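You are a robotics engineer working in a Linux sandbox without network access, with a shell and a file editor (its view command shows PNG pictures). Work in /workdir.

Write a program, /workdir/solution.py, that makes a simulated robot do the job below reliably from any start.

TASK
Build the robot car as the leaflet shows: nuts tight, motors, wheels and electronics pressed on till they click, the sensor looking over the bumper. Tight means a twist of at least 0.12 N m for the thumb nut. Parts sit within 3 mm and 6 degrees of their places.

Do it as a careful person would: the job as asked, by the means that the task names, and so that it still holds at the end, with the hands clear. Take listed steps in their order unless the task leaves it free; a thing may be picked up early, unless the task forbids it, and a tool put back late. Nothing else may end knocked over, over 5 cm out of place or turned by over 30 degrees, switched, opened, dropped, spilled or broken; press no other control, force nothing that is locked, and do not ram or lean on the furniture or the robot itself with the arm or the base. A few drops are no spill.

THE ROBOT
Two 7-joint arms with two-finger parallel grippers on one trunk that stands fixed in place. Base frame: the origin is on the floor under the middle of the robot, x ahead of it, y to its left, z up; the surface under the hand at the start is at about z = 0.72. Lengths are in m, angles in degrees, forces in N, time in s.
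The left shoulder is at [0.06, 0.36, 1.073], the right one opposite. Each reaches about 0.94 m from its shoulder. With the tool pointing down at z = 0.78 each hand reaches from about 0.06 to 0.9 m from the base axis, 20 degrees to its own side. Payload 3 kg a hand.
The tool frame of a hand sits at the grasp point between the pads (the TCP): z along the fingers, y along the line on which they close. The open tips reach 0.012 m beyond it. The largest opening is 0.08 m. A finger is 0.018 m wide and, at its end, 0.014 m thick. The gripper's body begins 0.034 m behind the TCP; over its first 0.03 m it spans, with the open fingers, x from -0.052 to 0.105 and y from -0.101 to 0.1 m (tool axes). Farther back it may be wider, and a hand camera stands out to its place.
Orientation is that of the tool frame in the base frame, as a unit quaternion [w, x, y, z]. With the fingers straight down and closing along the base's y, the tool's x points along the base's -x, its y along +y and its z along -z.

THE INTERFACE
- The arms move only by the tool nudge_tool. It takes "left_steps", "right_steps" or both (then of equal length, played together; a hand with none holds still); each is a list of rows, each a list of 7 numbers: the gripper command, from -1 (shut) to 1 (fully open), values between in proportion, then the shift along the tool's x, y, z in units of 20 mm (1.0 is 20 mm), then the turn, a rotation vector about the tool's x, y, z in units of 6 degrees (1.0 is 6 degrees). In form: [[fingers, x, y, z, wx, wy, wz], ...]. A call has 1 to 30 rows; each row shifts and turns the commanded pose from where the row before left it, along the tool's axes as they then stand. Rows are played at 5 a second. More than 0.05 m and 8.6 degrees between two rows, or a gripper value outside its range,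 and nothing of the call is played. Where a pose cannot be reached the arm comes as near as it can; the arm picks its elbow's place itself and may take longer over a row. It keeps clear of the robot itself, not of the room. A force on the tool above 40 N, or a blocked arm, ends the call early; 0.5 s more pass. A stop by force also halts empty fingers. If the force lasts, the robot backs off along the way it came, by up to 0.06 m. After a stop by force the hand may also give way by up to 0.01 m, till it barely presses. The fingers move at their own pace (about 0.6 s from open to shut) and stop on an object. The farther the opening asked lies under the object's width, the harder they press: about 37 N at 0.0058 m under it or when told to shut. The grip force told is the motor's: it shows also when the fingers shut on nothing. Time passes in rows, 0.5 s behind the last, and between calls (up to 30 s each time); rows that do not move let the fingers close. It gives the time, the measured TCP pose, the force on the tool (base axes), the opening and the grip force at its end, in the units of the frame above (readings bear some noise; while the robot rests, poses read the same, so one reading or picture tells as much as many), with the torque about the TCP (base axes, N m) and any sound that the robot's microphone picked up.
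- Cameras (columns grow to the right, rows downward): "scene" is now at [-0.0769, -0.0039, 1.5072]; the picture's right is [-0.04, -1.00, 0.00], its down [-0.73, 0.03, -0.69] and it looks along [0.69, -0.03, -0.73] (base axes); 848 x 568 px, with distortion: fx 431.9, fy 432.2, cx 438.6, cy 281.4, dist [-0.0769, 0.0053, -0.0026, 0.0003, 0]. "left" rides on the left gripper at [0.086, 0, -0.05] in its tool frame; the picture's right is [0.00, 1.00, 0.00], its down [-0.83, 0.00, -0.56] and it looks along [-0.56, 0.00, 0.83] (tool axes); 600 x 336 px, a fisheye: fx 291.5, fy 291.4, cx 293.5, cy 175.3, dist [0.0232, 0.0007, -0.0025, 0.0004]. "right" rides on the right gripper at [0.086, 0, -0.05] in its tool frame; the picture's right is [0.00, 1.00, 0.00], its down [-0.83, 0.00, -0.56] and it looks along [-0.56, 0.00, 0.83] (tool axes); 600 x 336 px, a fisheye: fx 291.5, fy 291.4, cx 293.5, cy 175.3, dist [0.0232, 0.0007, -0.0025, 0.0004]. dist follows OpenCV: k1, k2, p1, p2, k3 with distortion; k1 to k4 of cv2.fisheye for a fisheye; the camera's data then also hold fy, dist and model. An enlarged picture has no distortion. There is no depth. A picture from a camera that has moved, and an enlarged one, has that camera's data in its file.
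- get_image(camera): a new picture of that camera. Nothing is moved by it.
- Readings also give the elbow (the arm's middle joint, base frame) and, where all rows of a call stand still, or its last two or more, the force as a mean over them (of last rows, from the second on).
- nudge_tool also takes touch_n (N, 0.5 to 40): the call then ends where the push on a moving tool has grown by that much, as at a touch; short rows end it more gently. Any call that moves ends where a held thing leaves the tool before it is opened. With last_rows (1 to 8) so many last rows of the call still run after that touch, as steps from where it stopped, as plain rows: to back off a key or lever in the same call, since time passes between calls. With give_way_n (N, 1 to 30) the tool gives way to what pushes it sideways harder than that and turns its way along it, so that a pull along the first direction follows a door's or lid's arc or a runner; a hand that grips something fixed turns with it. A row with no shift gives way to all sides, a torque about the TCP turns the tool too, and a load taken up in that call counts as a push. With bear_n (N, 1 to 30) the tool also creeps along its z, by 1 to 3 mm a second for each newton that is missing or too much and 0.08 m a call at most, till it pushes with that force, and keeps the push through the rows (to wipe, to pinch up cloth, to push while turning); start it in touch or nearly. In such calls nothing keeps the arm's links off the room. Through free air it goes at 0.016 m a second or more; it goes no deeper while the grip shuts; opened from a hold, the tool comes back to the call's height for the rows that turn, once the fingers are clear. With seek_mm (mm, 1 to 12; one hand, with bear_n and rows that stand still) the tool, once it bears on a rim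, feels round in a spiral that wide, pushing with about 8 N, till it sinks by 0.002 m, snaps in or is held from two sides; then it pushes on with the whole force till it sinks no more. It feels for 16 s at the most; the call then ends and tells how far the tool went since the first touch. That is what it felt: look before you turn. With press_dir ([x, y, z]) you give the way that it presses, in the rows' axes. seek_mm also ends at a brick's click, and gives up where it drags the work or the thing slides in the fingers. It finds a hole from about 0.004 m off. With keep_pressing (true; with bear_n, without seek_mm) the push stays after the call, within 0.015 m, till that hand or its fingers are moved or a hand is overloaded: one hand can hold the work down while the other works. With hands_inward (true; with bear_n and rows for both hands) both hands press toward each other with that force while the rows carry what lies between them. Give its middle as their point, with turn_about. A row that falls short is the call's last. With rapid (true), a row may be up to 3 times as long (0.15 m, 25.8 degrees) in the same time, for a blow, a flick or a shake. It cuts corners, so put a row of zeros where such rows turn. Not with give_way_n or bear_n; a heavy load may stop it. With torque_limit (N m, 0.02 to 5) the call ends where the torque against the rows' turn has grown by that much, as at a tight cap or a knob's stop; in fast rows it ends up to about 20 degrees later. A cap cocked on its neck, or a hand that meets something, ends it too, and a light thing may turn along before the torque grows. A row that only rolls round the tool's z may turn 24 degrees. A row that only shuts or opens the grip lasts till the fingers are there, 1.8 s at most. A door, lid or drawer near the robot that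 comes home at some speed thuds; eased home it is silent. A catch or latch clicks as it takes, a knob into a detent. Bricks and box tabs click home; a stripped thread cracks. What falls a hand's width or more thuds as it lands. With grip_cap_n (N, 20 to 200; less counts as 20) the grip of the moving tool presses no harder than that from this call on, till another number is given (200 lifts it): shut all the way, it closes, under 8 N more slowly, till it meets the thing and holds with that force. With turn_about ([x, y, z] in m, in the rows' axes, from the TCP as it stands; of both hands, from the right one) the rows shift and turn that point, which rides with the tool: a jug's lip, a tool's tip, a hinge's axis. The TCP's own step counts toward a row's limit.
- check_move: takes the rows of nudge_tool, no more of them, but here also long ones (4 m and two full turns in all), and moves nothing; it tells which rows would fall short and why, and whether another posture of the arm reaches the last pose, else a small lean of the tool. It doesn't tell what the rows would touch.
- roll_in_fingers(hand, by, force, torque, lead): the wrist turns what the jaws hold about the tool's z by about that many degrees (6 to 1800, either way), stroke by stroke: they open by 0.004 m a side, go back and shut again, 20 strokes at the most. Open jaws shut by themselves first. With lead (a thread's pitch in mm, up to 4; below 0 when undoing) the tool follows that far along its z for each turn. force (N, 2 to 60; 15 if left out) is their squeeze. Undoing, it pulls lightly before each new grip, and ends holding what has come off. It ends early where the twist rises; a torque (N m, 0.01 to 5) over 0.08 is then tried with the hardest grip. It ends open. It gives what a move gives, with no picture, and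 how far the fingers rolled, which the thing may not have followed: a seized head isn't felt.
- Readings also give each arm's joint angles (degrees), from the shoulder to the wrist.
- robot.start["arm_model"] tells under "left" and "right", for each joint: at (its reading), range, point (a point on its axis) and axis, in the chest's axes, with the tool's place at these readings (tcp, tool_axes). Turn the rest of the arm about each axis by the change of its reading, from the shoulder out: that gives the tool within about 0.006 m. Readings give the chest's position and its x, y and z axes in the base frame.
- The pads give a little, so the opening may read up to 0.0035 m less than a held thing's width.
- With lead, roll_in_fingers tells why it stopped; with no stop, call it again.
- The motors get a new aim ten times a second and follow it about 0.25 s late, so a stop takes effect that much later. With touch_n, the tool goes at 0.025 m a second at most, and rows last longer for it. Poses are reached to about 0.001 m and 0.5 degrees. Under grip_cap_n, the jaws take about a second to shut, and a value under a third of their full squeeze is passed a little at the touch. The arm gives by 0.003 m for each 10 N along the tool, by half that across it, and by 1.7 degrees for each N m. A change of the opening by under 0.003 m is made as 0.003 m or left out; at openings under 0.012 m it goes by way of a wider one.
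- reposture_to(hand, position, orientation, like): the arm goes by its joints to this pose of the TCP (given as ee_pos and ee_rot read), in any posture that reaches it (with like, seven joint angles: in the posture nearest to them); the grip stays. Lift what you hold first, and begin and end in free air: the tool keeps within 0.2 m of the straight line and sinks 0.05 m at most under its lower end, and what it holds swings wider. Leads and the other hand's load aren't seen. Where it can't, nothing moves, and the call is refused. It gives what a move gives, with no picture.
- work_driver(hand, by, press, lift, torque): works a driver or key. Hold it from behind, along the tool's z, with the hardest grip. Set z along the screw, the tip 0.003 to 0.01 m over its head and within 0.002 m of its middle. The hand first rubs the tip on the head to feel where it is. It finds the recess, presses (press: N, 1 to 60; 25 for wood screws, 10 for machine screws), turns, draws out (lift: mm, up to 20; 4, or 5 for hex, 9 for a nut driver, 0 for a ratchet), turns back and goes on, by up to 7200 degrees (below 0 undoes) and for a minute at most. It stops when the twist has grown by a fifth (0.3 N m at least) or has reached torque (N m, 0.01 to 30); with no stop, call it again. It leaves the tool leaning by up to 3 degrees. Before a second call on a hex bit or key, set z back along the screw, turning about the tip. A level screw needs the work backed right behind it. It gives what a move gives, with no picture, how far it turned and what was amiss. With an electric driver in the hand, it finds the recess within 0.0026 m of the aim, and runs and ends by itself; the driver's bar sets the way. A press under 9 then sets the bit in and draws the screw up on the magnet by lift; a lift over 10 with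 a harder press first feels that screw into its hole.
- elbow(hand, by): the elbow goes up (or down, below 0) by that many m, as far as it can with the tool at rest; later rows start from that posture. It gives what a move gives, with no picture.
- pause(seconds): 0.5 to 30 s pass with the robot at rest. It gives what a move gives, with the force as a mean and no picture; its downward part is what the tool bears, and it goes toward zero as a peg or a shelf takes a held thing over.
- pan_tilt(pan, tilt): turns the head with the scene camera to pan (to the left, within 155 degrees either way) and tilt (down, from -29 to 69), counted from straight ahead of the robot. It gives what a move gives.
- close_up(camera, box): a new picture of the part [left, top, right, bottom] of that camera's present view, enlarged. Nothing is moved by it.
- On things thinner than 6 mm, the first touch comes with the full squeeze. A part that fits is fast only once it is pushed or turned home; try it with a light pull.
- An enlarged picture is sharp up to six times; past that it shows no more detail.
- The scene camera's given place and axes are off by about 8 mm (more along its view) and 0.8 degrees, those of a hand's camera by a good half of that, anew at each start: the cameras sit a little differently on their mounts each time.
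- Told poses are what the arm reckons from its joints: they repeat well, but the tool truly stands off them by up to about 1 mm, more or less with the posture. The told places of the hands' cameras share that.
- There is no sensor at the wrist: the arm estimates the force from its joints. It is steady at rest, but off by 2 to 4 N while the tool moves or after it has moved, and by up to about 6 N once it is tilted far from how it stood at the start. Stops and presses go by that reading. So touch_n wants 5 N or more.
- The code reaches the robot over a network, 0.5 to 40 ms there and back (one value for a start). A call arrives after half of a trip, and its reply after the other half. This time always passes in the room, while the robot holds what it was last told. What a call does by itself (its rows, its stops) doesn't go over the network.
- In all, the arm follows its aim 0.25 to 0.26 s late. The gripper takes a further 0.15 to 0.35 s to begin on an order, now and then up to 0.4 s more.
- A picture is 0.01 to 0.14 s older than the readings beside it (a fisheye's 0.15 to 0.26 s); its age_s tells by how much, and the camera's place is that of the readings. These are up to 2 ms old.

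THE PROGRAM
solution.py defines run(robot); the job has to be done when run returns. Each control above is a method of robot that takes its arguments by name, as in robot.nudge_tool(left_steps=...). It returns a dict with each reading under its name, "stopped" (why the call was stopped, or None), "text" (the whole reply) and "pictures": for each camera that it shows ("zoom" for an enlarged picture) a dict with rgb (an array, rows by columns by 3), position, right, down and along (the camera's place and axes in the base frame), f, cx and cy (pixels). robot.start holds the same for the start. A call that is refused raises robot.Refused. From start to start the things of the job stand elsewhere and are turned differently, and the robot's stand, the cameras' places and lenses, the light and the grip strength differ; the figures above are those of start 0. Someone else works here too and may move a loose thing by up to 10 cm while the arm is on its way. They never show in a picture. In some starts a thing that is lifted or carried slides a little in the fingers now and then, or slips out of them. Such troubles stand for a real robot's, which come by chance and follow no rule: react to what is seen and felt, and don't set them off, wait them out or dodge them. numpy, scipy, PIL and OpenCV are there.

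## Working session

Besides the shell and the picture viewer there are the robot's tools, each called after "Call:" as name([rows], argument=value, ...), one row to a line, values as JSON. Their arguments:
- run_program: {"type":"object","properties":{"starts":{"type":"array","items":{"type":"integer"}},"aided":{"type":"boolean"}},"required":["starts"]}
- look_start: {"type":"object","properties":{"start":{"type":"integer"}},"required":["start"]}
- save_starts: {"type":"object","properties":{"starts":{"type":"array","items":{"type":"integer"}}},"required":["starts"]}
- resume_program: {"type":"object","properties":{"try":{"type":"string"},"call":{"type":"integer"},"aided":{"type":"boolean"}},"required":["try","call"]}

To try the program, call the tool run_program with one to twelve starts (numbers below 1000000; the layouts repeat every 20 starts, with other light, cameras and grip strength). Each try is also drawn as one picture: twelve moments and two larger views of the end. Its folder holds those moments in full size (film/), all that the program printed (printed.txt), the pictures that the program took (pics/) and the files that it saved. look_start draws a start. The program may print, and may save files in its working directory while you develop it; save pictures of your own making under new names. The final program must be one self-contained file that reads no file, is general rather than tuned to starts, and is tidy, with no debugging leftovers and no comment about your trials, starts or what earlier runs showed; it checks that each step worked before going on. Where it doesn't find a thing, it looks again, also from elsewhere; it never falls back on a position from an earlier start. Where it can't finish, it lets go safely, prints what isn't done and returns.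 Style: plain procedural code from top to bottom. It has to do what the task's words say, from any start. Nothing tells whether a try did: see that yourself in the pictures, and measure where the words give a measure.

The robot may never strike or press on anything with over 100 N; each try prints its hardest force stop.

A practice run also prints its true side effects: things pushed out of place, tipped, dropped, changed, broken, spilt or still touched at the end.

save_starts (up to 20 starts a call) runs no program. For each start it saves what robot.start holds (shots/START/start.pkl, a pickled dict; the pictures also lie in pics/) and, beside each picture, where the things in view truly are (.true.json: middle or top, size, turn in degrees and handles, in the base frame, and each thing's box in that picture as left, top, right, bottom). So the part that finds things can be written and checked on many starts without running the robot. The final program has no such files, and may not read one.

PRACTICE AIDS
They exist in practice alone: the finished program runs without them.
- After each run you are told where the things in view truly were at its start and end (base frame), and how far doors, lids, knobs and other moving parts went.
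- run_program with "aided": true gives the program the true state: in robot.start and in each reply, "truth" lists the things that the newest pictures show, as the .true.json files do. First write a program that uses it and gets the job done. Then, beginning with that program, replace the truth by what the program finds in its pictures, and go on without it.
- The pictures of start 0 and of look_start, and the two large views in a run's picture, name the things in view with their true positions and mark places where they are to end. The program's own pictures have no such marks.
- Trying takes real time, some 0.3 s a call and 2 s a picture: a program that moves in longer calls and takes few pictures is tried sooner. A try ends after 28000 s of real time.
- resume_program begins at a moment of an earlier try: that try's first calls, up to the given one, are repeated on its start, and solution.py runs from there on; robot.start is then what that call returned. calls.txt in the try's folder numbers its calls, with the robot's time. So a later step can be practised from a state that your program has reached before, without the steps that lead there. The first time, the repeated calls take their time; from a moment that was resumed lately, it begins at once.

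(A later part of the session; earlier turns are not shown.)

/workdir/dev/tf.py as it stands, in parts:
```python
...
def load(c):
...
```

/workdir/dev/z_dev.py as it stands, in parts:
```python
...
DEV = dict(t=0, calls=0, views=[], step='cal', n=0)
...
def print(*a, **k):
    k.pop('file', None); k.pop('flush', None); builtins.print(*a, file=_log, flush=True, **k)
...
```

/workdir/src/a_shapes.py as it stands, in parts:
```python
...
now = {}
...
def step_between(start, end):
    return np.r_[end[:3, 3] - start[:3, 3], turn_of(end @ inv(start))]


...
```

```bash
cd /workdir; cat dev/mk.sh; ls dev; cat dev/hook*.py 2>/dev/null | head -150; cat src/a_zparts.py
```

```text
#!/bin/bash
# usage: mk.sh 'python statements appended'
cd /workdir; cat src/[a-y]_*.py dev/z_dev.py > solution.py; echo "$1" >> solution.py; python -c "exec(open('solution.py').read())"
cal1.py
cal2.py
cal2b.pkl
cal3.pkl
cal3.py
cases.py
e2.py
e3.py
e4.py
e5.py
e6.py
fitparts.py
l.sh
last.sh
lib0.py
lights.py
m8.py
meas.py
mk.sh
refit.py
sheet.py
tc.py
tf.py
tl.py
tp.py
ts.py
tv.py
vis.py
x_drop.py
x_drop2.py
x_light.py
z_cal.py
z_dev.py


# ---------------------------------------------------------------- the kit

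def across(width, tip, x=0.0):
    """Grips that close along the part's y, as (x of the pads, height of the fingertips, facing, width)."""
    return [(x, tip, facing, width) for facing in (0, 180)]


def along(width, tip, x=0.0):
    return [(x, tip, facing, width) for facing in (90, -90)]


def all_round(width, tip):
    return [(0.0, tip, facing, width) for facing in range(0, 360, 15)]


# colour, share: the colour that covers at least that share of the part in a picture; band: a colour that must show
# too; also: one that may. period: the turn about the upright after which it looks the same. stands: the height of its
# origin over the mat. lead: how far it goes from where it first meets the car to its seat. rests: how far short of the
# seat it stays under a light push. clicks: it is pressed from there till it clicks. holder: what it waits in or on.
MOTOR = dict(colour="yellow", share=0.25, period=360, stands=0, lead=5.6, rests=1.5, clicks=True,
             grips=along(61.2, 7) + across(18.9, 7) + across(18.9, 14, -5))
PARTS = {
    "chassis": dict(colour="red", also="blue", period=360),  # the colours of its marks
    "deck": dict(colour="white", share=0.5, period=360, stands=0, lead=11.4, rests=0, grips=across(56, 1.2)),
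    "wheel": dict(colour="black", also="yellow", share=0.5, period=180, stands=33, lead=10, rests=1.5, clicks=True,
                  grips=along(66, -7), holder="cradle"),
    "battery": dict(colour="blue", share=0.3, period=180, stands=0, lead=5.5, rests=0,
                    grips=along(37.4, 7) + across(67.8, 7)),
    "board": dict(colour="green", also="black", share=0.2, period=360, stands=7.4, lead=5, rests=1.5, clicks=True,
                  grips=across(48, -0.5) + across(47.5, 2), holder="block"),
    "shield": dict(colour="purple", also="black", share=0.08, period=360, stands=0, lead=5.5, rests=1.3, clicks=True,
                   grips=across(45.4, 10.8)),
    "bumper": dict(colour="black", share=0.6, period=180, stands=0, lead=8.8, rests=0, grips=along(13, 2.5)),
    "red motor": dict(MOTOR, band="red"),
    "blue motor": dict(MOTOR, band="blue"),
    "servo": dict(colour="blue", share=0.4, period=360, stands=0, lead=6.6, rests=1.5, clicks=True,
                  grips=across(12, 9) + along(31.6, 12.8)),
    "sensor": dict(colour="white", also="blue", share=0.1, period=360, stands=0, lead=5, rests=1.2, clicks=True,
                   grips=across(46.8, 12, 2)),
    "spacer": dict(colour="black", share=0.6, period=1, stands=0, lead=STUD_TOP, rests=0, grips=all_round(12.2, 12),
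                   holder="peg"),
    "nut": dict(colour="brass", share=0.25, period=1, stands=0, lead=8.6, rests=6, grips=all_round(17.7, 3)),
}
COUNT = {"wheel": 2, "spacer": 4, "nut": 4}

PITCH = 0.8
TIGHT = 0.22  # N m; well over the twist asked for, since the arm only estimates it
SWING = 36  # the fingers keep off the deck's rails and posts within this turn either way from a nut's seat

# The leaflet's steps: the part, what it goes on, and its seat there.
STEPS = [
    ("red motor", "chassis", frame((47.75, 38, 0))), ("blue motor", "chassis", frame((47.75, -38, 0))),
    ("wheel", "red motor", frame((-19.5, 25.6, 11.1))), ("wheel", "blue motor", frame((-19.5, -25.6, 11.1), UP * 180)),
    ("bumper", "chassis", frame((-88, 0, 0))), ("battery", "chassis", frame((-31.85, 0, 0))),
    *[("spacer", "chassis", frame((x, y, 0))) for x, y in STUDS], ("deck", "chassis", frame((6, 0, 26))),
    *[("nut", "chassis", frame((x, y, 29.4), UP * np.copysign(5.5, y))) for x, y in STUDS],
    ("servo", "deck", frame((-35.5, 0, 3.4))), ("board", "deck", frame((26, 0, 12.25))),
    ("shield", "board", frame((0, 0, 4.55))), ("sensor", "servo", frame((-5.5, 0, 26))),
]
```

```bash
cd /workdir; ls runs/042_start1005 runs/042_start1005/film | head -40; cat dev/z_dev.py; sed -n 575,650p runs/042_start1005/calls.txt | cut -c1-220
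```

```text
runs/042_start1005:
calls.txt
film
film.png
log.txt
ov
pics
printed.txt
solution.py
state_0.pkl
state_1.pkl
state_10.pkl
state_11.pkl
state_12.pkl
state_13.pkl
state_14.pkl
state_15.pkl
state_16.pkl
state_17.pkl
state_18.pkl
state_19.pkl
state_2.pkl
state_3.pkl
state_4.pkl
state_5.pkl
state_6.pkl
state_7.pkl
state_8.pkl
state_9.pkl

runs/042_start1005/film:
00_0s.png
01_53s.png
02_120s.png
03_194s.png
04_309s.png
05_478s.png
06_668s.png
07_928s.png
08_1143s.png


# ======================================================== development hooks (not in the final program)
import os, pickle, time, traceback
np.set_printoptions(precision=2, suppress=True, linewidth=220)
DEV = dict(t=0, calls=0, views=[], step='cal', n=0)
def CAR(): return now['mat'] @ frame((24.5, 0, 28))
def v6(M): return np.r_[M[:3, 3], turn_of(M)]
def name_of(shape): return next((k for k, s in SHAPES.items() if s is shape), 'pads')
def short(t):
    for a, b in (("the force on the tool changed by as much as was asked; the commanded pose now lies on the row's line, as far along as the tool got", 'touch'), (' (right hand)', ''), (' (left hand)', '')): t = t.replace(a, b)
    return t
import builtins
_log = open('log.txt', 'w') if os.path.basename(os.getcwd()) != 'workdir' else None
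def print(*a, **k):
    k.pop('file', None); k.pop('flush', None); builtins.print(*a, file=_log, flush=True, **k)
def call(control, **a):
    r = remember(getattr(now['robot'], control)(**a)); DEV['calls'] += 1; DEV['t'] = r.get('t', DEV.get('t')); DEV['truth'] = r.get('truth') or DEV.get('truth')
    opts = {k: v for k, v in a.items() if not k.endswith('_steps') and k not in ('press_dir', 'camera', 'box', 'hand')}
    extra = [l for l in r['text'].split('\n') if not l.startswith(("stops so far", 't:', 'left_', 'right_', 'chest', 'head pan', 'left joints', 'right joints')) and l.strip()] if control not in ('close_up', 'get_image', 'check_move') else []
    h = a.get('hand') or next((k[:-6] for k in a if k.endswith('_steps')), None)
    if h and control != 'check_move' and (extra or r['stopped'] or (opts and VERBOSE) or VERBOSE > 1):
        held = next((t for t in now['things'] if t['on'] == h), None) if 'things' in now else None
        rel = step_between(DEV['goal'], pose_of(held)) if held is not None and 'goal' in DEV else v6(inv(CAR()) @ now['tool'][h])[:3]
        print(f"   #{DEV['calls']} {control[:5]} {opts} {rel} F{np.round(r.get(h + '_mean force', r[h + '_ft_force']), 1)} M{r[h + '_moment']} w{now['width'][h]:.1f} g{r[h + '_grasp_force']}", short(' | '.join(extra))[:CUT], flush=True)
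    return r
_snap = snap
def snap(camera, points, margin=8):
    v = _snap(camera, points, margin); v['tag'] = f"{DEV['calls']:04d}_{camera[0]}"; v['camera'] = camera; v['fits'] = {}
    if camera in HANDS: v['tool'] = now['tool'][camera].copy(); v['width'] = now['width'][camera]
    DEV['views'].append(v); return v
_fit = fit
def fit(views, shape, *a, **k):
    p = _fit(views, shape, *a, **k)
    for v in views: v.get('fits', {})[name_of(shape)] = (shape, p, v['eye'].copy())
    return p
def flush():
    os.makedirs('ov', exist_ok=True); keep = []
    for v in DEV['views']:
        im = (255 * (v['rgb'] / 255.) ** (1 / 1.2)).astype(np.uint8)
        items = [(s, p) for s, p, e in v['fits'].values()]
        if v['camera'] == 'scene' and len(items) > 1: items = [(SHAPES[t['kind']], pose_of(t)) for t in now['things']]; v['blockers'] = []
        for s, p in items:
            for x, y in visible_edges(v, s, p, 5)[1]: cv2.circle(im, (int(x * 8), int(y * 8)), 6, (0, 255, 0), -1, cv2.LINE_AA, 3)
        cv2.imwrite(f"ov/{v['tag']}_{DEV['step']}.jpg", im[..., ::-1], [1, 92])
        keep.append({**{k: v.get(k) for k in ('tag', 'camera', 'told', 'eye', 'f', 'centre', 'rgb', 'tool', 'width')}, 'fits': {k: f[1] for k, f in v['fits'].items()}, 'blockers': [(name_of(s), p, g) for s, p, g in v['blockers']]})
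    if KEEP and keep: pickle.dump(keep, open(f"ov/views_{DEV['step']}_{keep[0]['tag'][:4]}.pkl", 'wb'))
    DEV['views'] = []
def checkpoint(tag):
    flush(); pickle.dump(dict(now={k: v for k, v in now.items() if k != 'robot'}, calls=DEV['calls']), open(f'state_{tag}.pkl', 'wb'))
    print(f"== state {tag} at call {DEV['calls']} t={DEV.get('t')}", flush=True)
def traced(name, after):
    f = globals()[name]
    def g(*a, **k):
        r = f(*a, **k); after(r, *a, **k); return r
    globals()[name] = g
def agr(n, kind, pose):
    for v in DEV['views'][-n:]: v['fits'][kind] = (SHAPES[kind], pose, None)
    return [round(float(agreement(v, SHAPES[kind], pose)), 2) for v in DEV['views'][-n:]]
def lw(g): return f"facing {np.degrees(np.arctan2(-g[0, 1], g[1, 1])):.0f} tilt {180 - lean_of(g):.0f} at {g[:3, 3].round()}"
traced('take', lambda r, h, t, g, w: print('  took', t['kind'], h, lw(g), 'stretch %.0f' % stretch(h, now['tool'][h])))
_measure = measure
def measure(hand, thing, *a, **k):
    before = pose_of(thing); n = len(DEV['views'])
    try: r = _measure(hand, thing, *a, **k)
    except Trouble: print('  measure FAILED', thing['kind'], [round(float(agreement(v, *list(v['fits'].values())[-1][:2])), 2) for v in DEV['views'][n:] if v['fits']]); raise
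    print('  measure', thing['kind'], step_between(before, r), agr(2, thing['kind'], r)); return r
_measure_held = measure_held
def measure_held(hand, thing, *a, **k):
    before = thing['pose']; r = _measure_held(hand, thing, *a, **k); DEV['views'][-1]['held'] = True
    print('  held', thing['kind'], step_between(before, thing['pose']), agr(1, thing['kind'], thing['pose']), 'w%.1f' % now['width'][hand], '' if r else 'NOT SEEN'); return r
def truth_near(point, r=45):
    T = DEV.get('truth') or []
    return [(t['name'], (np.array(t['centre']) * 1000 - point).round().tolist(), t.get('tilt')) for t in T if 'centre' in t and norm(np.array(t['centre']) * 1000 - point) < r]
_find_lying = find_lying
def find_lying(views, kind, point, reach):
    t0 = time.time(); p = _find_lying(views, kind, point, reach)
    if p is None: print('  lying', kind, 'NONE at', apply(inv(CAR()), point).round(), truth_near(point, 70), '%.0fs' % (time.time() - t0))
    else:
        m = apply(p, SHAPES[kind]['middle']); print('  lying', kind, 'at', apply(inv(CAR()), m).round(), 'up', p[2, :3], 'lean %.0f' % lean_of(p), agr(3, kind, p), truth_near(m, 15), '%.0fs' % (time.time() - t0))
    return p
traced('plan_shove', lambda r, t: print('  shove', t['kind'], r[0], lw(r[1]), 'by', r[2].round()))
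traced('plan_relay', lambda r, t, g: r and print('  relay', t['kind'], r[0], 'lean %.0f>%.0f' % (lean_of(t['pose']), lean_of(upright(t['kind'], r[3]))), 'tool %.0f>%.0f' % (180 - lean_of(t['pose'] @ r[1]), 180 - lean_of(r[3] @ r[1])), 'w', r[2], 'to', v6(inv(CAR()) @ r[3])[:3].round()))
traced('way_out', lambda r, t: r is not None and print('  way out', r))
traced('feel_plate', lambda r, h, car: print('  feel', h, '%.2f' % r, 'seen %.2f' % car[2, 3]))
_carry = carry
def carry(hand, thing, goal):
    DEV['slip'] = SLIPS.pop(DEV['step'], None) if 'goal' in DEV else None
    try: return _carry(hand, thing, goal)
    finally: DEV['slip'] = None
_play = play
def play(hand, rows, **options):
    if DEV.get('slip') is not None:
        k = int(DEV.pop('slip') * (len(rows) - 3)); w = held_by(hand)['width']
        rows = rows[:k] + [[row(min(w + 6, 80))[0]] + r[1:] for r in rows[k:k + 3]] + [row(min(w + 6, 80))] + [row(0)] * 4
        print('  FORCED SLIP')
    return _play(hand, rows, **options)
SLIPS = {}
_insert = insert
def insert(hand, thing, seat, *a, **k):
    DEV['goal'] = seat
    try: return _insert(hand, thing, seat, *a, **k)
    finally: DEV.pop('goal')
traced('calibrate', lambda r: print('  car', v6(now['things'][0]['pose']), 'mat', v6(inv(now['things'][0]['pose']) @ now['mat']), *[f"\n  {c} mount {v6(now['mount'][c])}" for c in now['mount']]))
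traced('find_parts', lambda r: print('  parts', '; '.join(f"{t['kind']} {v6(inv(CAR()) @ pose_of(t))[[0, 1, 5]].round().astype(int)}" for t in now['things'] if not t['fast'])))
def restore(robot, path):
    S = pickle.load(open(path, 'rb')); now.update(joints={}, parked={}); now.update(S['now'], robot=robot); DEV['calls'] = S['calls']; remember(robot.start)
def run(robot):
    try:
        if RESUME: restore(robot, RESUME)
        else:
            begin(robot); survey()
        for k in range(FIRST, LAST):
            if k in SKIP: continue
            checkpoint(k); DEV['step'] = k
            try: do_step(*STEPS[k])
            except Defeat as e:
                if not GO_ON: raise
                print('DEFEAT', k, e); builtins.print('DEFEAT', k, e); clear_hands(); SKIP.update({0: (2,), 1: (3,), 15: (18,), 16: (17,), 10: range(11, 19)}.get(k, ()))
        checkpoint(LAST)
        if LAST == 19: clear_hands()
        if EXTRA: EXTRA()
    except Exception as e: print(traceback.format_exc()[-900:]); builtins.print('EXCEPTION at step', DEV['step'], e)
    flush()
SKIP, GO_ON = set(), True
RESUME, FIRST, LAST, VERBOSE, KEEP, EXTRA, CUT = None, 0, 19, 1, True, None, 400
575 1321.4 s nudge_tool
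576 1322.6 s nudge_tool
577 1324.4 s nudge_tool
578 1326.5 s nudge_tool
579 1328.1 s nudge_tool
580 1330.0 s nudge_tool
581 1333.0 s nudge_tool
582 1334.1 s nudge_tool
583 1342.5 s nudge_tool
584 1343.6 s nudge_tool
585 1344.7 s nudge_tool
586 1353.7 s nudge_tool
587 1354.8 s nudge_tool
588 1356.0 s nudge_tool
589 1357.1 s nudge_tool
590 1365.0 s nudge_tool
591 1366.2 s nudge_tool
592 1367.3 s nudge_tool
593 1368.5 s nudge_tool
594 1369.6 s nudge_tool
595 1377.7 s nudge_tool
596 1378.8 s nudge_tool
597 1380.0 s nudge_tool
598 1388.0 s nudge_tool
599 1389.1 s nudge_tool
600 1390.3 s nudge_tool
601 1398.6 s nudge_tool
602 1399.8 s nudge_tool
603 1400.9 s nudge_tool
604 1402.0 s nudge_tool
605 1403.2 s nudge_tool
606 1411.2 s nudge_tool
607 1412.4 s nudge_tool
608 1413.5 s nudge_tool
609 1414.6 s nudge_tool
610 1415.8 s nudge_tool
611 1424.1 s nudge_tool
612 1425.3 s nudge_tool
613 1426.4 s nudge_tool
614 1427.6 s nudge_tool
615 1428.7 s nudge_tool
616 1429.9 s nudge_tool
617 1431.0 s nudge_tool
618 1432.2 s nudge_tool
619 1433.3 s nudge_tool
620 1434.5 s nudge_tool
621 1442.3 s nudge_tool
622 1443.4 s nudge_tool
623 1444.6 s nudge_tool
624 1445.7 s nudge_tool
625 1446.8 s nudge_tool
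626 1454.1 s nudge_tool
627 1455.2 s nudge_tool
628 1456.4 s nudge_tool
629 1457.5 s nudge_tool
630 1458.7 s nudge_tool
631 1467.1 s nudge_tool
632 1468.2 s nudge_tool
633 1469.4 s nudge_tool
634 1470.5 s nudge_tool
635 1471.7 s nudge_tool
636 1479.8 s nudge_tool
637 1481.0 s nudge_tool
638 1482.9 s nudge_tool
639 1484.1 s nudge_tool
640 1485.6 s nudge_tool
641 1487.2 s nudge_tool
642 1488.3 s nudge_tool
643 1489.4 s nudge_tool
644 1491.4 s nudge_tool
645 1493.7 s nudge_tool
646 1495.0 s nudge_tool
647 1496.9 s nudge_tool
648 1498.7 s nudge_tool
649 1498.7 s close_up
650 1500.8 s nudge_tool
```

```bash
cd /workdir; cat src/e_plan.py; python - <<'E'
import pickle
S=pickle.load(open('shots/0/start.pkl','rb'))
print(S['arm_model']['left']['range'])
print(S['arm_model']['right']['range'])
E
```

```text
# ---------------------------------------------------------------- choosing a grip

def gap(shape, pose, other, where):
    """Roughly how far apart two shapes are, up to 8 mm; below 0 where they overlap."""
    least = 8.0
    if norm(apply(pose, shape["middle"]) - apply(where, other["middle"])) < shape["radius"] + other["radius"] + least:
        for first, second, relative in ((shape, other, inv(where) @ pose), (other, shape, inv(pose) @ where)):
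            points = apply(relative, first["points"])
            for planes, corners in zip(second["solids"], second["corners"]):
                near = points[((points > corners.min(0) - least) & (points < corners.max(0) + least)).all(1)]
                least = (near @ planes[:, :3].T + planes[:, 3]).max(1).min(initial=least)
    return least


def obstacles(thing):
    """All but that thing, as (shape, pose)."""
    return [(SHAPES[other["kind"]], pose_of(other)) for other in now["things"] if other is not thing] + now["holders"]


def has_room(thing, pose, grip, opening):
    """Whether the open hand, on its way down to that grip on the thing in that pose, is clear of the floor, the leaflet
    behind the mat and all things. A grip that has failed counts as having no room."""
    tool, others = pose @ grip, obstacles(thing) + [(SHAPES[thing["kind"]], pose)]
    points = apply(tool, hand_points(opening))
    x, _, z = apply(inv(now["mat"]), points).T
    leaflet = LEAFLET_FOOT + LEAFLET_SLOPE * (z + MAT_OVER_TABLE)
    pieces = (piece for distance in range(0, 45, 9) for piece in hand_shapes(backed(tool, distance), opening))
    return (min((points[:, 2] - floor_at(points, 3)).min(), (leaflet - x).min()) > 0.8
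            and all(norm(step_between(tool, failed) * (3, 3, 3, 1, 1, 1)) > 25 for failed in now["failed grips"])
            and all(gap(*piece, *other) > 0.8 for piece in pieces for other in others))


def room_round(thing, shift, others):
    """How far the shifted thing is from the nearest of those shapes."""
    return min(gap(SHAPES[thing["kind"]], frame(shift) @ pose_of(thing), *other[:2]) for other in others)


def way_out(thing):
    """The least level shift after which a held part can be lifted without catching on anything, or None."""
    others, grip = blockers(thing), inv(thing["pose"])
    least = min(room_round(thing, 0, others), 1) - 0.5

    def rises(shift):
        return all(room_round(thing, shift + UP * height, others) > 2 for height in range(3, 45, 3))

    shifts = [] if rises(0) else np.vstack([level(circle(0, 0, 1), 0) * distance for distance in (4, 8, 16, 24)])
    return next((shift for shift in shifts if rises(shift) and room_round(thing, shift / 2, others) > least
                 and has_room(thing, frame(shift) @ pose_of(thing), grip, thing["width"] + 5)), None)


def grip_pose(grip, tilt, rolled=0, bite=4):
    """The tool's pose in the part's axes. The part lies rolled about the line on which the fingers close, the tool is
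    tilted about that line, and its lowest corner reaches under it by the bite."""
    x, tip, facing, _ = grip
    height = 12 * np.cos(np.radians(tilt)) + 8.75 * abs(np.sin(np.radians(tilt))) - bite
    return frame((x, 0, tip + 4), UP * facing) @ about("y", rolled) @ frame(UP * height) @ DOWN @ about("y", tilt)


def strain(hand, tool, swing=0):
    """How awkward that pose is for the arm, if the tool also has to roll so far either way."""
    if not all(reachable(hand, tool @ about("z", angle)) for angle in {-swing, 0, swing}):
        return np.inf
    tip_across, wrist_across = ((now["shoulder"][hand] - at)[1] * SIDE[hand] for at in (tool[:3, 3], wrist_of(tool)))
    return (0.25 * max(stretch(hand, tool) - 660, 0) + 2 * max(-wrist_bend(hand, tool), 0)
            + 0.03 * abs(twist(hand, tool)[0]) + 0.01 * tip_across + 0.5 * max(wrist_across - 560, 0))


def plan(thing, start, goal, lean=30):
    """The hand, its grip in the part's axes, the width there and the goal (turned at will for a round part) that are
    easiest to reach and leave room for the fingers at both ends; None if there are none."""
    part, screwing, options, rooms = PARTS[thing["kind"]], thing["kind"] == "nut", [], {}
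    tilts = () if lean_of(start) > 8 else (0,) if screwing else range(-lean, lean + 1, 5)
    for hand, tilt in itertools.product(HANDS, tilts):
        poses = {grip: grip_pose(grip, tilt) for grip in part["grips"]}
        taking = {grip: strain(hand, start @ pose) for grip, pose in poses.items()}
        putting = {grip: strain(hand, goal @ pose, SWING * screwing) for grip, pose in poses.items()
                   if not (screwing and grip[2] % 180)}
        options += [(taking[here] + putting[there] + abs(tilt) + abs(here[0]) + 3 * here[1], hand, tilt, here, there)
                    for here in taking for there in putting if here == there or part["period"] == 1]
    for _, hand, tilt, here, there in sorted(option for option in options if option[0] < np.inf):
        for key, where, spare in (((0, here, tilt), start, 10), ((1, there, tilt), goal, 5)):
            if key not in rooms:
                rooms[key] = has_room(thing, where, grip_pose(*key[1:]), here[3] + spare)
        if rooms[0, here, tilt] and rooms[1, there, tilt]:
            return hand, grip_pose(here, tilt), here[3], goal @ about("z", there[2] - here[2])
    return None


def pinches(kind):
    """All grips on a part that may have fallen, each with the axes that it is given in. The last two close along the
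    part's upright."""
    shape, spins = SHAPES[kind], range(0, 360, 15) if kind == "wheel" else (0,)
    endwise = [(frame(shape["middle"] * UP, (90, 0, 0)), grip) for grip in across(2 * shape["middle"][2], -4)]
    usual = [(about("y", spin), grip) for spin in spins for grip in PARTS[kind]["grips"]]
    return usual + endwise * (kind in ("nut", "spacer", "bumper", "red motor", "blue motor"))


def releases(kind, facing, grip, width):
    """Ways to let go of a part on the mat, turned about the line on which the fingers close, as (cost, the part's lean
    and height). It is best left about upright, else about flat on a side, and with the least fall."""
    hand = apply(grip, hand_points(width + 10))
    for side, off in itertools.product(range(0, 360, 90), range(-20, 21, 10)):
        lean = placed(about("y", side + off) @ inv(facing), 0)
        tilt = 180 - lean_of(lean @ grip)
        if tilt < 56:
            low = apply(lean, SHAPES[kind]["points"])[:, 2].min()
            fall = max(low + 1.5 - apply(lean, hand)[:, 2].min(), 0)
            yield 1.5 * lean_of(upright(kind, lean)) + 0.5 * abs(off) + 3 * fall + 0.3 * tilt, lifted(lean, fall - low)


def pinch_options(kind, start, aside, deepest):
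    """All ways to take the part from that pose and leave it as near upright as can be, as (cost, the hand, its grip in
    the part's axes, the width there, the part's lean and height when it is let go). The pads stand aside from the usual
    place by that share of the way to the part's end."""
    points = SHAPES[kind]["points"]
    lowest = apply(start, points)[:, 2].min()
    for axes, grip in pinches(kind):
        facing = axes @ about("z", grip[2])
        x, y, z = (start @ facing)[2, :3]
        turn = np.degrees(np.arctan2(x, z))
        way = (facing @ about("y", turn))[:3, 0]
        shifted = frame(way * aside * np.ptp(points @ way) / 2) @ axes
        bite = min(apply(start @ shifted, (grip[0], 0, grip[1] + 4))[2] - lowest - 1.5, deepest)
        for tilt in range(-55, 56, 5) if abs(y) < 0.6 and bite > 0.9 else ():
            pose = shifted @ grip_pose(grip, tilt, turn, bite)
            cost, end = min(releases(kind, facing, pose, grip[3]), key=lambda release: release[0])
            cost += 0.3 * abs(tilt) + 50 * abs(y) + grip[1]
            yield from ((cost + strain(hand, start @ pose), hand, pose, grip[3], end) for hand in HANDS)


def rightings(thing, start):
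    """Those of the options for which there is room: the best and usual grips first, then shallow and lopsided ones."""
    for aside, deepest in itertools.product((0, 0.55, -0.55), (4, 1)):
        options = sorted(pinch_options(thing["kind"], start, aside, deepest), key=lambda option: option[0])
        for cost, hand, grip, width, end in options:
            if cost < np.inf and has_room(thing, start, grip, width + 10):
                yield hand, grip, width, end


def free_spots(hand, thing, grip, width, end):
    """Poses on the mat, with that lean and height, in which the hand can leave the part; the roomiest, nearest and
    easiest first."""
    heights, options = skyline(thing), []
    crowding = cv2.GaussianBlur(heights, (0, 0), 15)
    for point, heading in itertools.product(mat_grid(25), range(0, 360, 30)):
        spot = frame(point, UP * heading) @ end
        if not heights[tuple(cells(apply(spot, SHAPES[thing["kind"]]["points"][::3])).T)].any():
            far = norm(point - pose_of(thing)[:3, 3])
            options.append((2 * crowding[tuple(cells(point))] + far / 30 + strain(hand, spot @ grip), spot))
    for cost, spot in sorted(options, key=lambda option: option[0])[:200]:
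        if cost < np.inf and has_room(thing, spot, grip, width + 10):
            yield spot


def needs_rolling(kind, pose):
    """The bumper is too long to be taken by its ends, so no grip can turn it off its side."""
    return kind == "bumper" and lean_of(upright(kind, pose)) > 45


def plan_relay(thing, goal):
    """A hand, a grip, its width and a pose on the mat that bring the part a step nearer to where it can be mounted;
    None if there are none."""
    kind, lean = thing["kind"], lean_of(thing["pose"])

    def better(pose):
        return lean_of(upright(kind, pose)) < max(lean - 55, 25)

    for hand, grip, width, end in itertools.islice(rightings(thing, thing["pose"]), 10):
        rolling = needs_rolling(kind, end)
        for spot in itertools.islice(free_spots(hand, thing, grip, 64 if rolling else width, end), 30):
            if rolling or (plan(thing, spot, goal, 15) if lean <= 8 else
                           better(spot) or better(next(rightings(thing, spot), [spot])[-1])):
                return hand, grip, width, spot
    return None


def plan_shove(thing):
    """For a part that the fingers cannot get round: a hand, the pose in which its shut fingertips stand behind the
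    part, and the shift by which they push it to a roomier place."""
    pose, others, crowding = thing["pose"], obstacles(thing), cv2.GaussianBlur(skyline(thing), (0, 0), 15)
    points, shares = apply(pose, SHAPES[thing["kind"]]["points"]), np.linspace(0, 1, 8)
    foot, least = np.r_[points[:, :2].mean(0), points[:, 2].min()], min(room_round(thing, 0, others), 2) - 0.7
    tips, options = (2, 0.75 * np.ptp(points[:, 2])), []
    for angle, distance in itertools.product(range(0, 360, 15), (35, 60, 85)):
        way = about("z", angle)[:3, 0]
        shift, behind = way * distance, frame(foot + way * (((points - foot) @ way).min() - 19), UP * angle)
        on_mat = floor_at(points + shift, -10).min() == mat_height()
        if on_mat and all(room_round(thing, shift * share, others) > least for share in shares):
            for hand, tip, facing, tilt in itertools.product(HANDS, tips, range(0, 360, 90), range(-40, 41, 20)):
                tool = behind @ grip_pose((0, tip, facing, 0), tilt)
                cost = max(strain(hand, tool), strain(hand, frame(shift) @ tool)) + abs(tilt) / 4 + distance / 10
                options.append((cost + 2 * tip + 3 * crowding[tuple(cells(foot + shift))], hand, tool, shift))
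    for cost, hand, tool, shift in sorted(options, key=lambda option: option[0]):
        if cost < np.inf and all(has_room(thing, frame(shift * share) @ pose, inv(pose) @ tool, 0) for share in shares):
            return hand, tool, shift
    raise Trouble(f"no hand can bring the {thing['kind']} to its place")


# ---------------------------------------------------------------- choosing a way

def mat_grid(step):
    """Points on the mat, well inside its edges."""
    xs, ys = (np.arange(low + 40, high - 39, step) for low, high in (MAT[:2], MAT[2:]))
    return apply(now["mat"], level(list(itertools.product(xs, ys)), 0))


def cells(points):
    """The rows and columns of those points in a map of 3 mm cells round the mat's middle."""
    return np.clip((points[..., :2] - now["mat"][:2, 3]) / 3 + 160.5, 0, 319).astype(np.int32)


def skyline(thing):
    """A map of how far all but that thing stands over the mat, with 12 mm to spare. Only the free mat is 0."""
    def patch(points):
        return cv2.fillConvexPoly(np.zeros((320, 320), np.float32), cv2.convexHull(cells(points)[:, ::-1].copy()), 1)

    heights = 1 - patch(apply(now["mat"], level(outline(*MAT), 0)))
    for shape, pose in obstacles(thing):
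        for corners in shape["corners"]:
            points = apply(pose, corners)
            heights = np.maximum(heights, patch(points) * np.float32(points[:, 2].max() - mat_height()))
    return cv2.dilate(heights, cv2.getStructuringElement(cv2.MORPH_ELLIPSE, (9, 9)))


def carry(hand, thing, goal):
    """Brings a held part to that pose. The way is low and over as few things as can be, so that a fall does little
    harm."""
    heights, start, end = skyline(thing), now["tool"][hand], goal @ inv(thing["pose"])
    part = apply(thing["pose"], SHAPES[thing["kind"]]["points"])
    body = np.r_[part, hand_points(thing["width"])]
    rim = apply(placed(end, 0), part[::len(part) // 40 + 1])

    def cost(via):
        legs = [np.linspace(pose[:3, 3], via, int(norm((via - pose[:3, 3])[:2]) / 5) + 1) for pose in (start, end)]
        under = heights[tuple(cells(np.vstack(legs)[:, None] + rim).T)].max(0)
        return (1 + 4 * (under > 0) + under / 20).sum()

    def height_for(tool):
        points = apply(tool, body)
        rise = max((heights[tuple(cells(points).T)] + 8 - points[:, 2]).max(),
                   OVER_LOOSE_PARTS - points[:len(part), 2].min())
        return tool[2, 3] + mat_height() + rise

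    vias = (placed(end, np.r_[point[:2], end[2, 3]]) for point in sorted([end[:3, 3], *mat_grid(15)], key=cost))
    via = next((via for via in vias if strain(hand, via) <= strain(hand, end) + 10), end)
    poses = [start] + line(hand, start, via, 12) + line(hand, via, end, 12)
    levels = np.maximum.accumulate([max(height_for(pose), start[2, 3]) for pose in poses + [end]])[1:]
    go(hand, *[placed(pose, np.r_[pose[:2, 3], z]) for pose, z in zip(poses, levels)], end, pace=15)
[[-164.0, 164.0], [-99.0, 99.0], [-164.0, 164.0], [6.0, 174.0], [-164.0, 164.0], [-33.0, 179.0], [-209.0, 119.0]]
[[-164.0, 164.0], [-99.0, 99.0], [-164.0, 164.0], [6.0, 174.0], [-164.0, 164.0], [-33.0, 179.0], [-209.0, 119.0]]
```

```bash
cd /workdir; cat >> dev/z_dev.py <<'E'
_screw_down = screw_down
def screw_down(hand, nut, seat, grip):
    global call
    plain = call
    def logged(control, **a):
        r = plain(control, **a)
        rows = a.get(hand + '_steps', [])
        print(f"      s#{DEV['calls']} n{len(rows)} {step_between(seat @ grip, now['tool'][hand]).round(1)} J{now['joints'][hand]} F{np.round(r[hand + '_ft_force'], 0)} w{now['width'][hand]:.1f}")
        return r
    if SCREWLOG: call = logged
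    try: return _screw_down(hand, nut, seat, grip)
    finally: call = plain
SCREWLOG = False
E
dev/mk.sh 'SKIP={0,1,2,3,4,5}; LAST=15; SCREWLOG=True; KEEP=False'
```

```text
(no output)
```

Call:
run_program(starts=[1005,1006,1016])

```text
start 1005: the program ran to its end; ended at 1254 s after 507 calls; force stops 0; side effects: none; picture: runs/043_start1005/film.png
truly, at the start (base frame, m): battery pack middle [0.622, 0.195, 0.749], turned -90.0 degrees; bumper bar middle [0.477, 0.165, 0.747], turned -90.0 degrees; upper deck middle [0.545, -0.328, 0.749], turned -90.0 degrees; deck spacer middle [0.622, 0.115, 0.753], turned -90.0 degrees; deck spacer middle [0.592, 0.07, 0.753], turned -90.0 degrees; deck spacer middle [0.562, 0.115, 0.753], turned -90.0 degrees; deck spacer middle [0.532, 0.07, 0.753], turned -90.0 degrees; red banded motor middle [0.712, 0.125, 0.751], turned -90.0 degrees; car wheel middle [0.711, 0.208, 0.773], turned -180.0 degrees; blue banded motor middle [0.712, -0.245, 0.751], turned -90.0 degrees; car wheel middle [0.711, -0.328, 0.773], turned 0.0 degrees; thumb nut middle [0.485, 0.018, 0.745], turned -90.0 degrees; thumb nut middle [0.485, -0.034, 0.745], turned -90.0 degrees; thumb nut middle [0.485, -0.086, 0.745], turned -90.0 degrees; thumb nut middle [0.485, -0.138, 0.745], turned -90.0 degrees; control board middle [0.602, -0.23, 0.752], turned -90.0 degrees
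truly, at the end (base frame, m): battery pack middle [0.622, 0.195, 0.749], turned -90.0 degrees; bumper bar middle [0.477, 0.165, 0.747], turned -90.0 degrees; upper deck middle [0.638, -0.059, 0.803], turned -90.0 degrees; deck spacer middle [0.71, -0.078, 0.781], turned -104.0 degrees; deck spacer middle [0.711, -0.04, 0.781], turned -105.0 degrees; deck spacer middle [0.566, -0.079, 0.781], turned -105.0 degrees; deck spacer middle [0.566, -0.04, 0.781], turned -106.0 degrees; red banded motor middle [0.712, 0.125, 0.751], turned -90.0 degrees; car wheel middle [0.712, 0.208, 0.773], turned -180.0 degrees; blue banded motor middle [0.712, -0.245, 0.751], turned -90.0 degrees; car wheel middle [0.712, -0.328, 0.773], turned 0.0 degrees; thumb nut middle [0.566, -0.041, 0.803], turned 157.0 degrees; thumb nut middle [0.71, -0.04, 0.803], turned 135.0 degrees; thumb nut middle [0.71, -0.078, 0.803], turned 168.0 degrees; thumb nut middle [0.566, -0.079, 0.803], turned 148.0 degrees; control board middle [0.603, -0.23, 0.752], turned -90.0 degrees

start 1006: the program ran to its end; ended at 1221 s after 508 calls; force stops 0; side effects: none; picture: runs/043_start1006/film.png
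truly, at the start (base frame, m): battery pack middle [0.522, 0.295, 0.749], turned -90.0 degrees; bumper bar middle [0.377, 0.265, 0.747], turned -90.0 degrees; upper deck middle [0.445, -0.228, 0.749], turned -90.0 degrees; deck spacer middle [0.522, 0.215, 0.753], turned -90.0 degrees; deck spacer middle [0.492, 0.17, 0.753], turned -90.0 degrees; deck spacer middle [0.462, 0.215, 0.753], turned -90.0 degrees; deck spacer middle [0.432, 0.17, 0.753], turned -90.0 degrees; red banded motor middle [0.612, 0.225, 0.751], turned -90.0 degrees; car wheel middle [0.611, 0.308, 0.773], turned -180.0 degrees; blue banded motor middle [0.612, -0.145, 0.751], turned -90.0 degrees; car wheel middle [0.611, -0.228, 0.773], turned 0.0 degrees; thumb nut middle [0.385, 0.118, 0.745], turned -90.0 degrees; thumb nut middle [0.385, 0.066, 0.745], turned -90.0 degrees; thumb nut middle [0.385, 0.014, 0.745], turned -90.0 degrees; thumb nut middle [0.385, -0.038, 0.745], turned -90.0 degrees; control board middle [0.502, -0.13, 0.752], turned -90.0 degrees
truly, at the end (base frame, m): battery pack middle [0.522, 0.296, 0.749], turned -90.0 degrees; bumper bar middle [0.377, 0.266, 0.747], turned -90.0 degrees; upper deck middle [0.537, 0.041, 0.803], turned -90.0 degrees; deck spacer middle [0.609, 0.022, 0.781], turned -107.0 degrees; deck spacer middle [0.609, 0.06, 0.781], turned -87.0 degrees; deck spacer middle [0.465, 0.022, 0.781], turned -119.0 degrees; deck spacer middle [0.465, 0.06, 0.781], turned -91.0 degrees; red banded motor middle [0.612, 0.226, 0.751], turned -90.0 degrees; car wheel middle [0.611, 0.309, 0.773], turned -180.0 degrees; blue banded motor middle [0.612, -0.144, 0.751], turned -90.0 degrees; car wheel middle [0.612, -0.227, 0.773], turned 0.0 degrees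; thumb nut middle [0.465, 0.06, 0.803], turned -38.0 degrees; thumb nut middle [0.609, 0.06, 0.803], turned -55.0 degrees; thumb nut middle [0.609, 0.022, 0.803], turned -28.0 degrees; thumb nut middle [0.465, 0.022, 0.803], turned -35.0 degrees; control board middle [0.503, -0.129, 0.752], turned -90.0 degrees

start 1016: the program ran to its end; ended at 1395 s after 581 calls; force stops 1, the hardest at 40 N; side effects: none; picture: runs/043_start1016/film.png
truly, at the start (base frame, m): battery pack middle [0.672, 0.095, 0.749], turned -90.0 degrees; bumper bar middle [0.527, 0.065, 0.747], turned -90.0 degrees; upper deck middle [0.595, -0.428, 0.749], turned -90.0 degrees; deck spacer middle [0.672, 0.015, 0.753], turned -90.0 degrees; deck spacer middle [0.642, -0.03, 0.753], turned -90.0 degrees; deck spacer middle [0.612, 0.015, 0.753], turned -90.0 degrees; deck spacer middle [0.582, -0.03, 0.753], turned -90.0 degrees; red banded motor middle [0.762, 0.025, 0.751], turned -90.0 degrees; car wheel middle [0.761, 0.108, 0.773], turned -180.0 degrees; blue banded motor middle [0.762, -0.345, 0.751], turned -90.0 degrees; car wheel middle [0.761, -0.428, 0.773], turned 0.0 degrees; thumb nut middle [0.535, -0.082, 0.745], turned -90.0 degrees; thumb nut middle [0.535, -0.134, 0.745], turned -90.0 degrees; thumb nut middle [0.535, -0.186, 0.745], turned -90.0 degrees; thumb nut middle [0.535, -0.238, 0.745], turned -90.0 degrees; control board middle [0.652, -0.33, 0.752], turned -90.0 degrees
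truly, at the end (base frame, m): battery pack middle [0.672, 0.095, 0.749], turned -90.0 degrees; bumper bar middle [0.527, 0.065, 0.747], turned -90.0 degrees; upper deck middle [0.688, -0.159, 0.803], turned -90.0 degrees; deck spacer middle [0.76, -0.178, 0.781], turned -105.0 degrees; deck spacer middle [0.76, -0.14, 0.781], turned -105.0 degrees; deck spacer middle [0.616, -0.179, 0.781], turned -111.0 degrees; deck spacer middle [0.616, -0.141, 0.781], turned -105.0 degrees; red banded motor middle [0.762, 0.025, 0.751], turned -90.0 degrees; car wheel middle [0.762, 0.108, 0.773], turned 180.0 degrees; blue banded motor middle [0.762, -0.345, 0.751], turned -90.0 degrees; car wheel middle [0.762, -0.428, 0.773], turned 0.0 degrees; thumb nut middle [0.616, -0.141, 0.803], turned 79.0 degrees; thumb nut middle [0.76, -0.14, 0.803], turned -132.0 degrees; thumb nut middle [0.76, -0.178, 0.803], turned 62.0 degrees; thumb nut middle [0.616, -0.179, 0.803], turned 102.0 degrees; control board middle [0.653, -0.33, 0.752], turned -90.0 degrees
```

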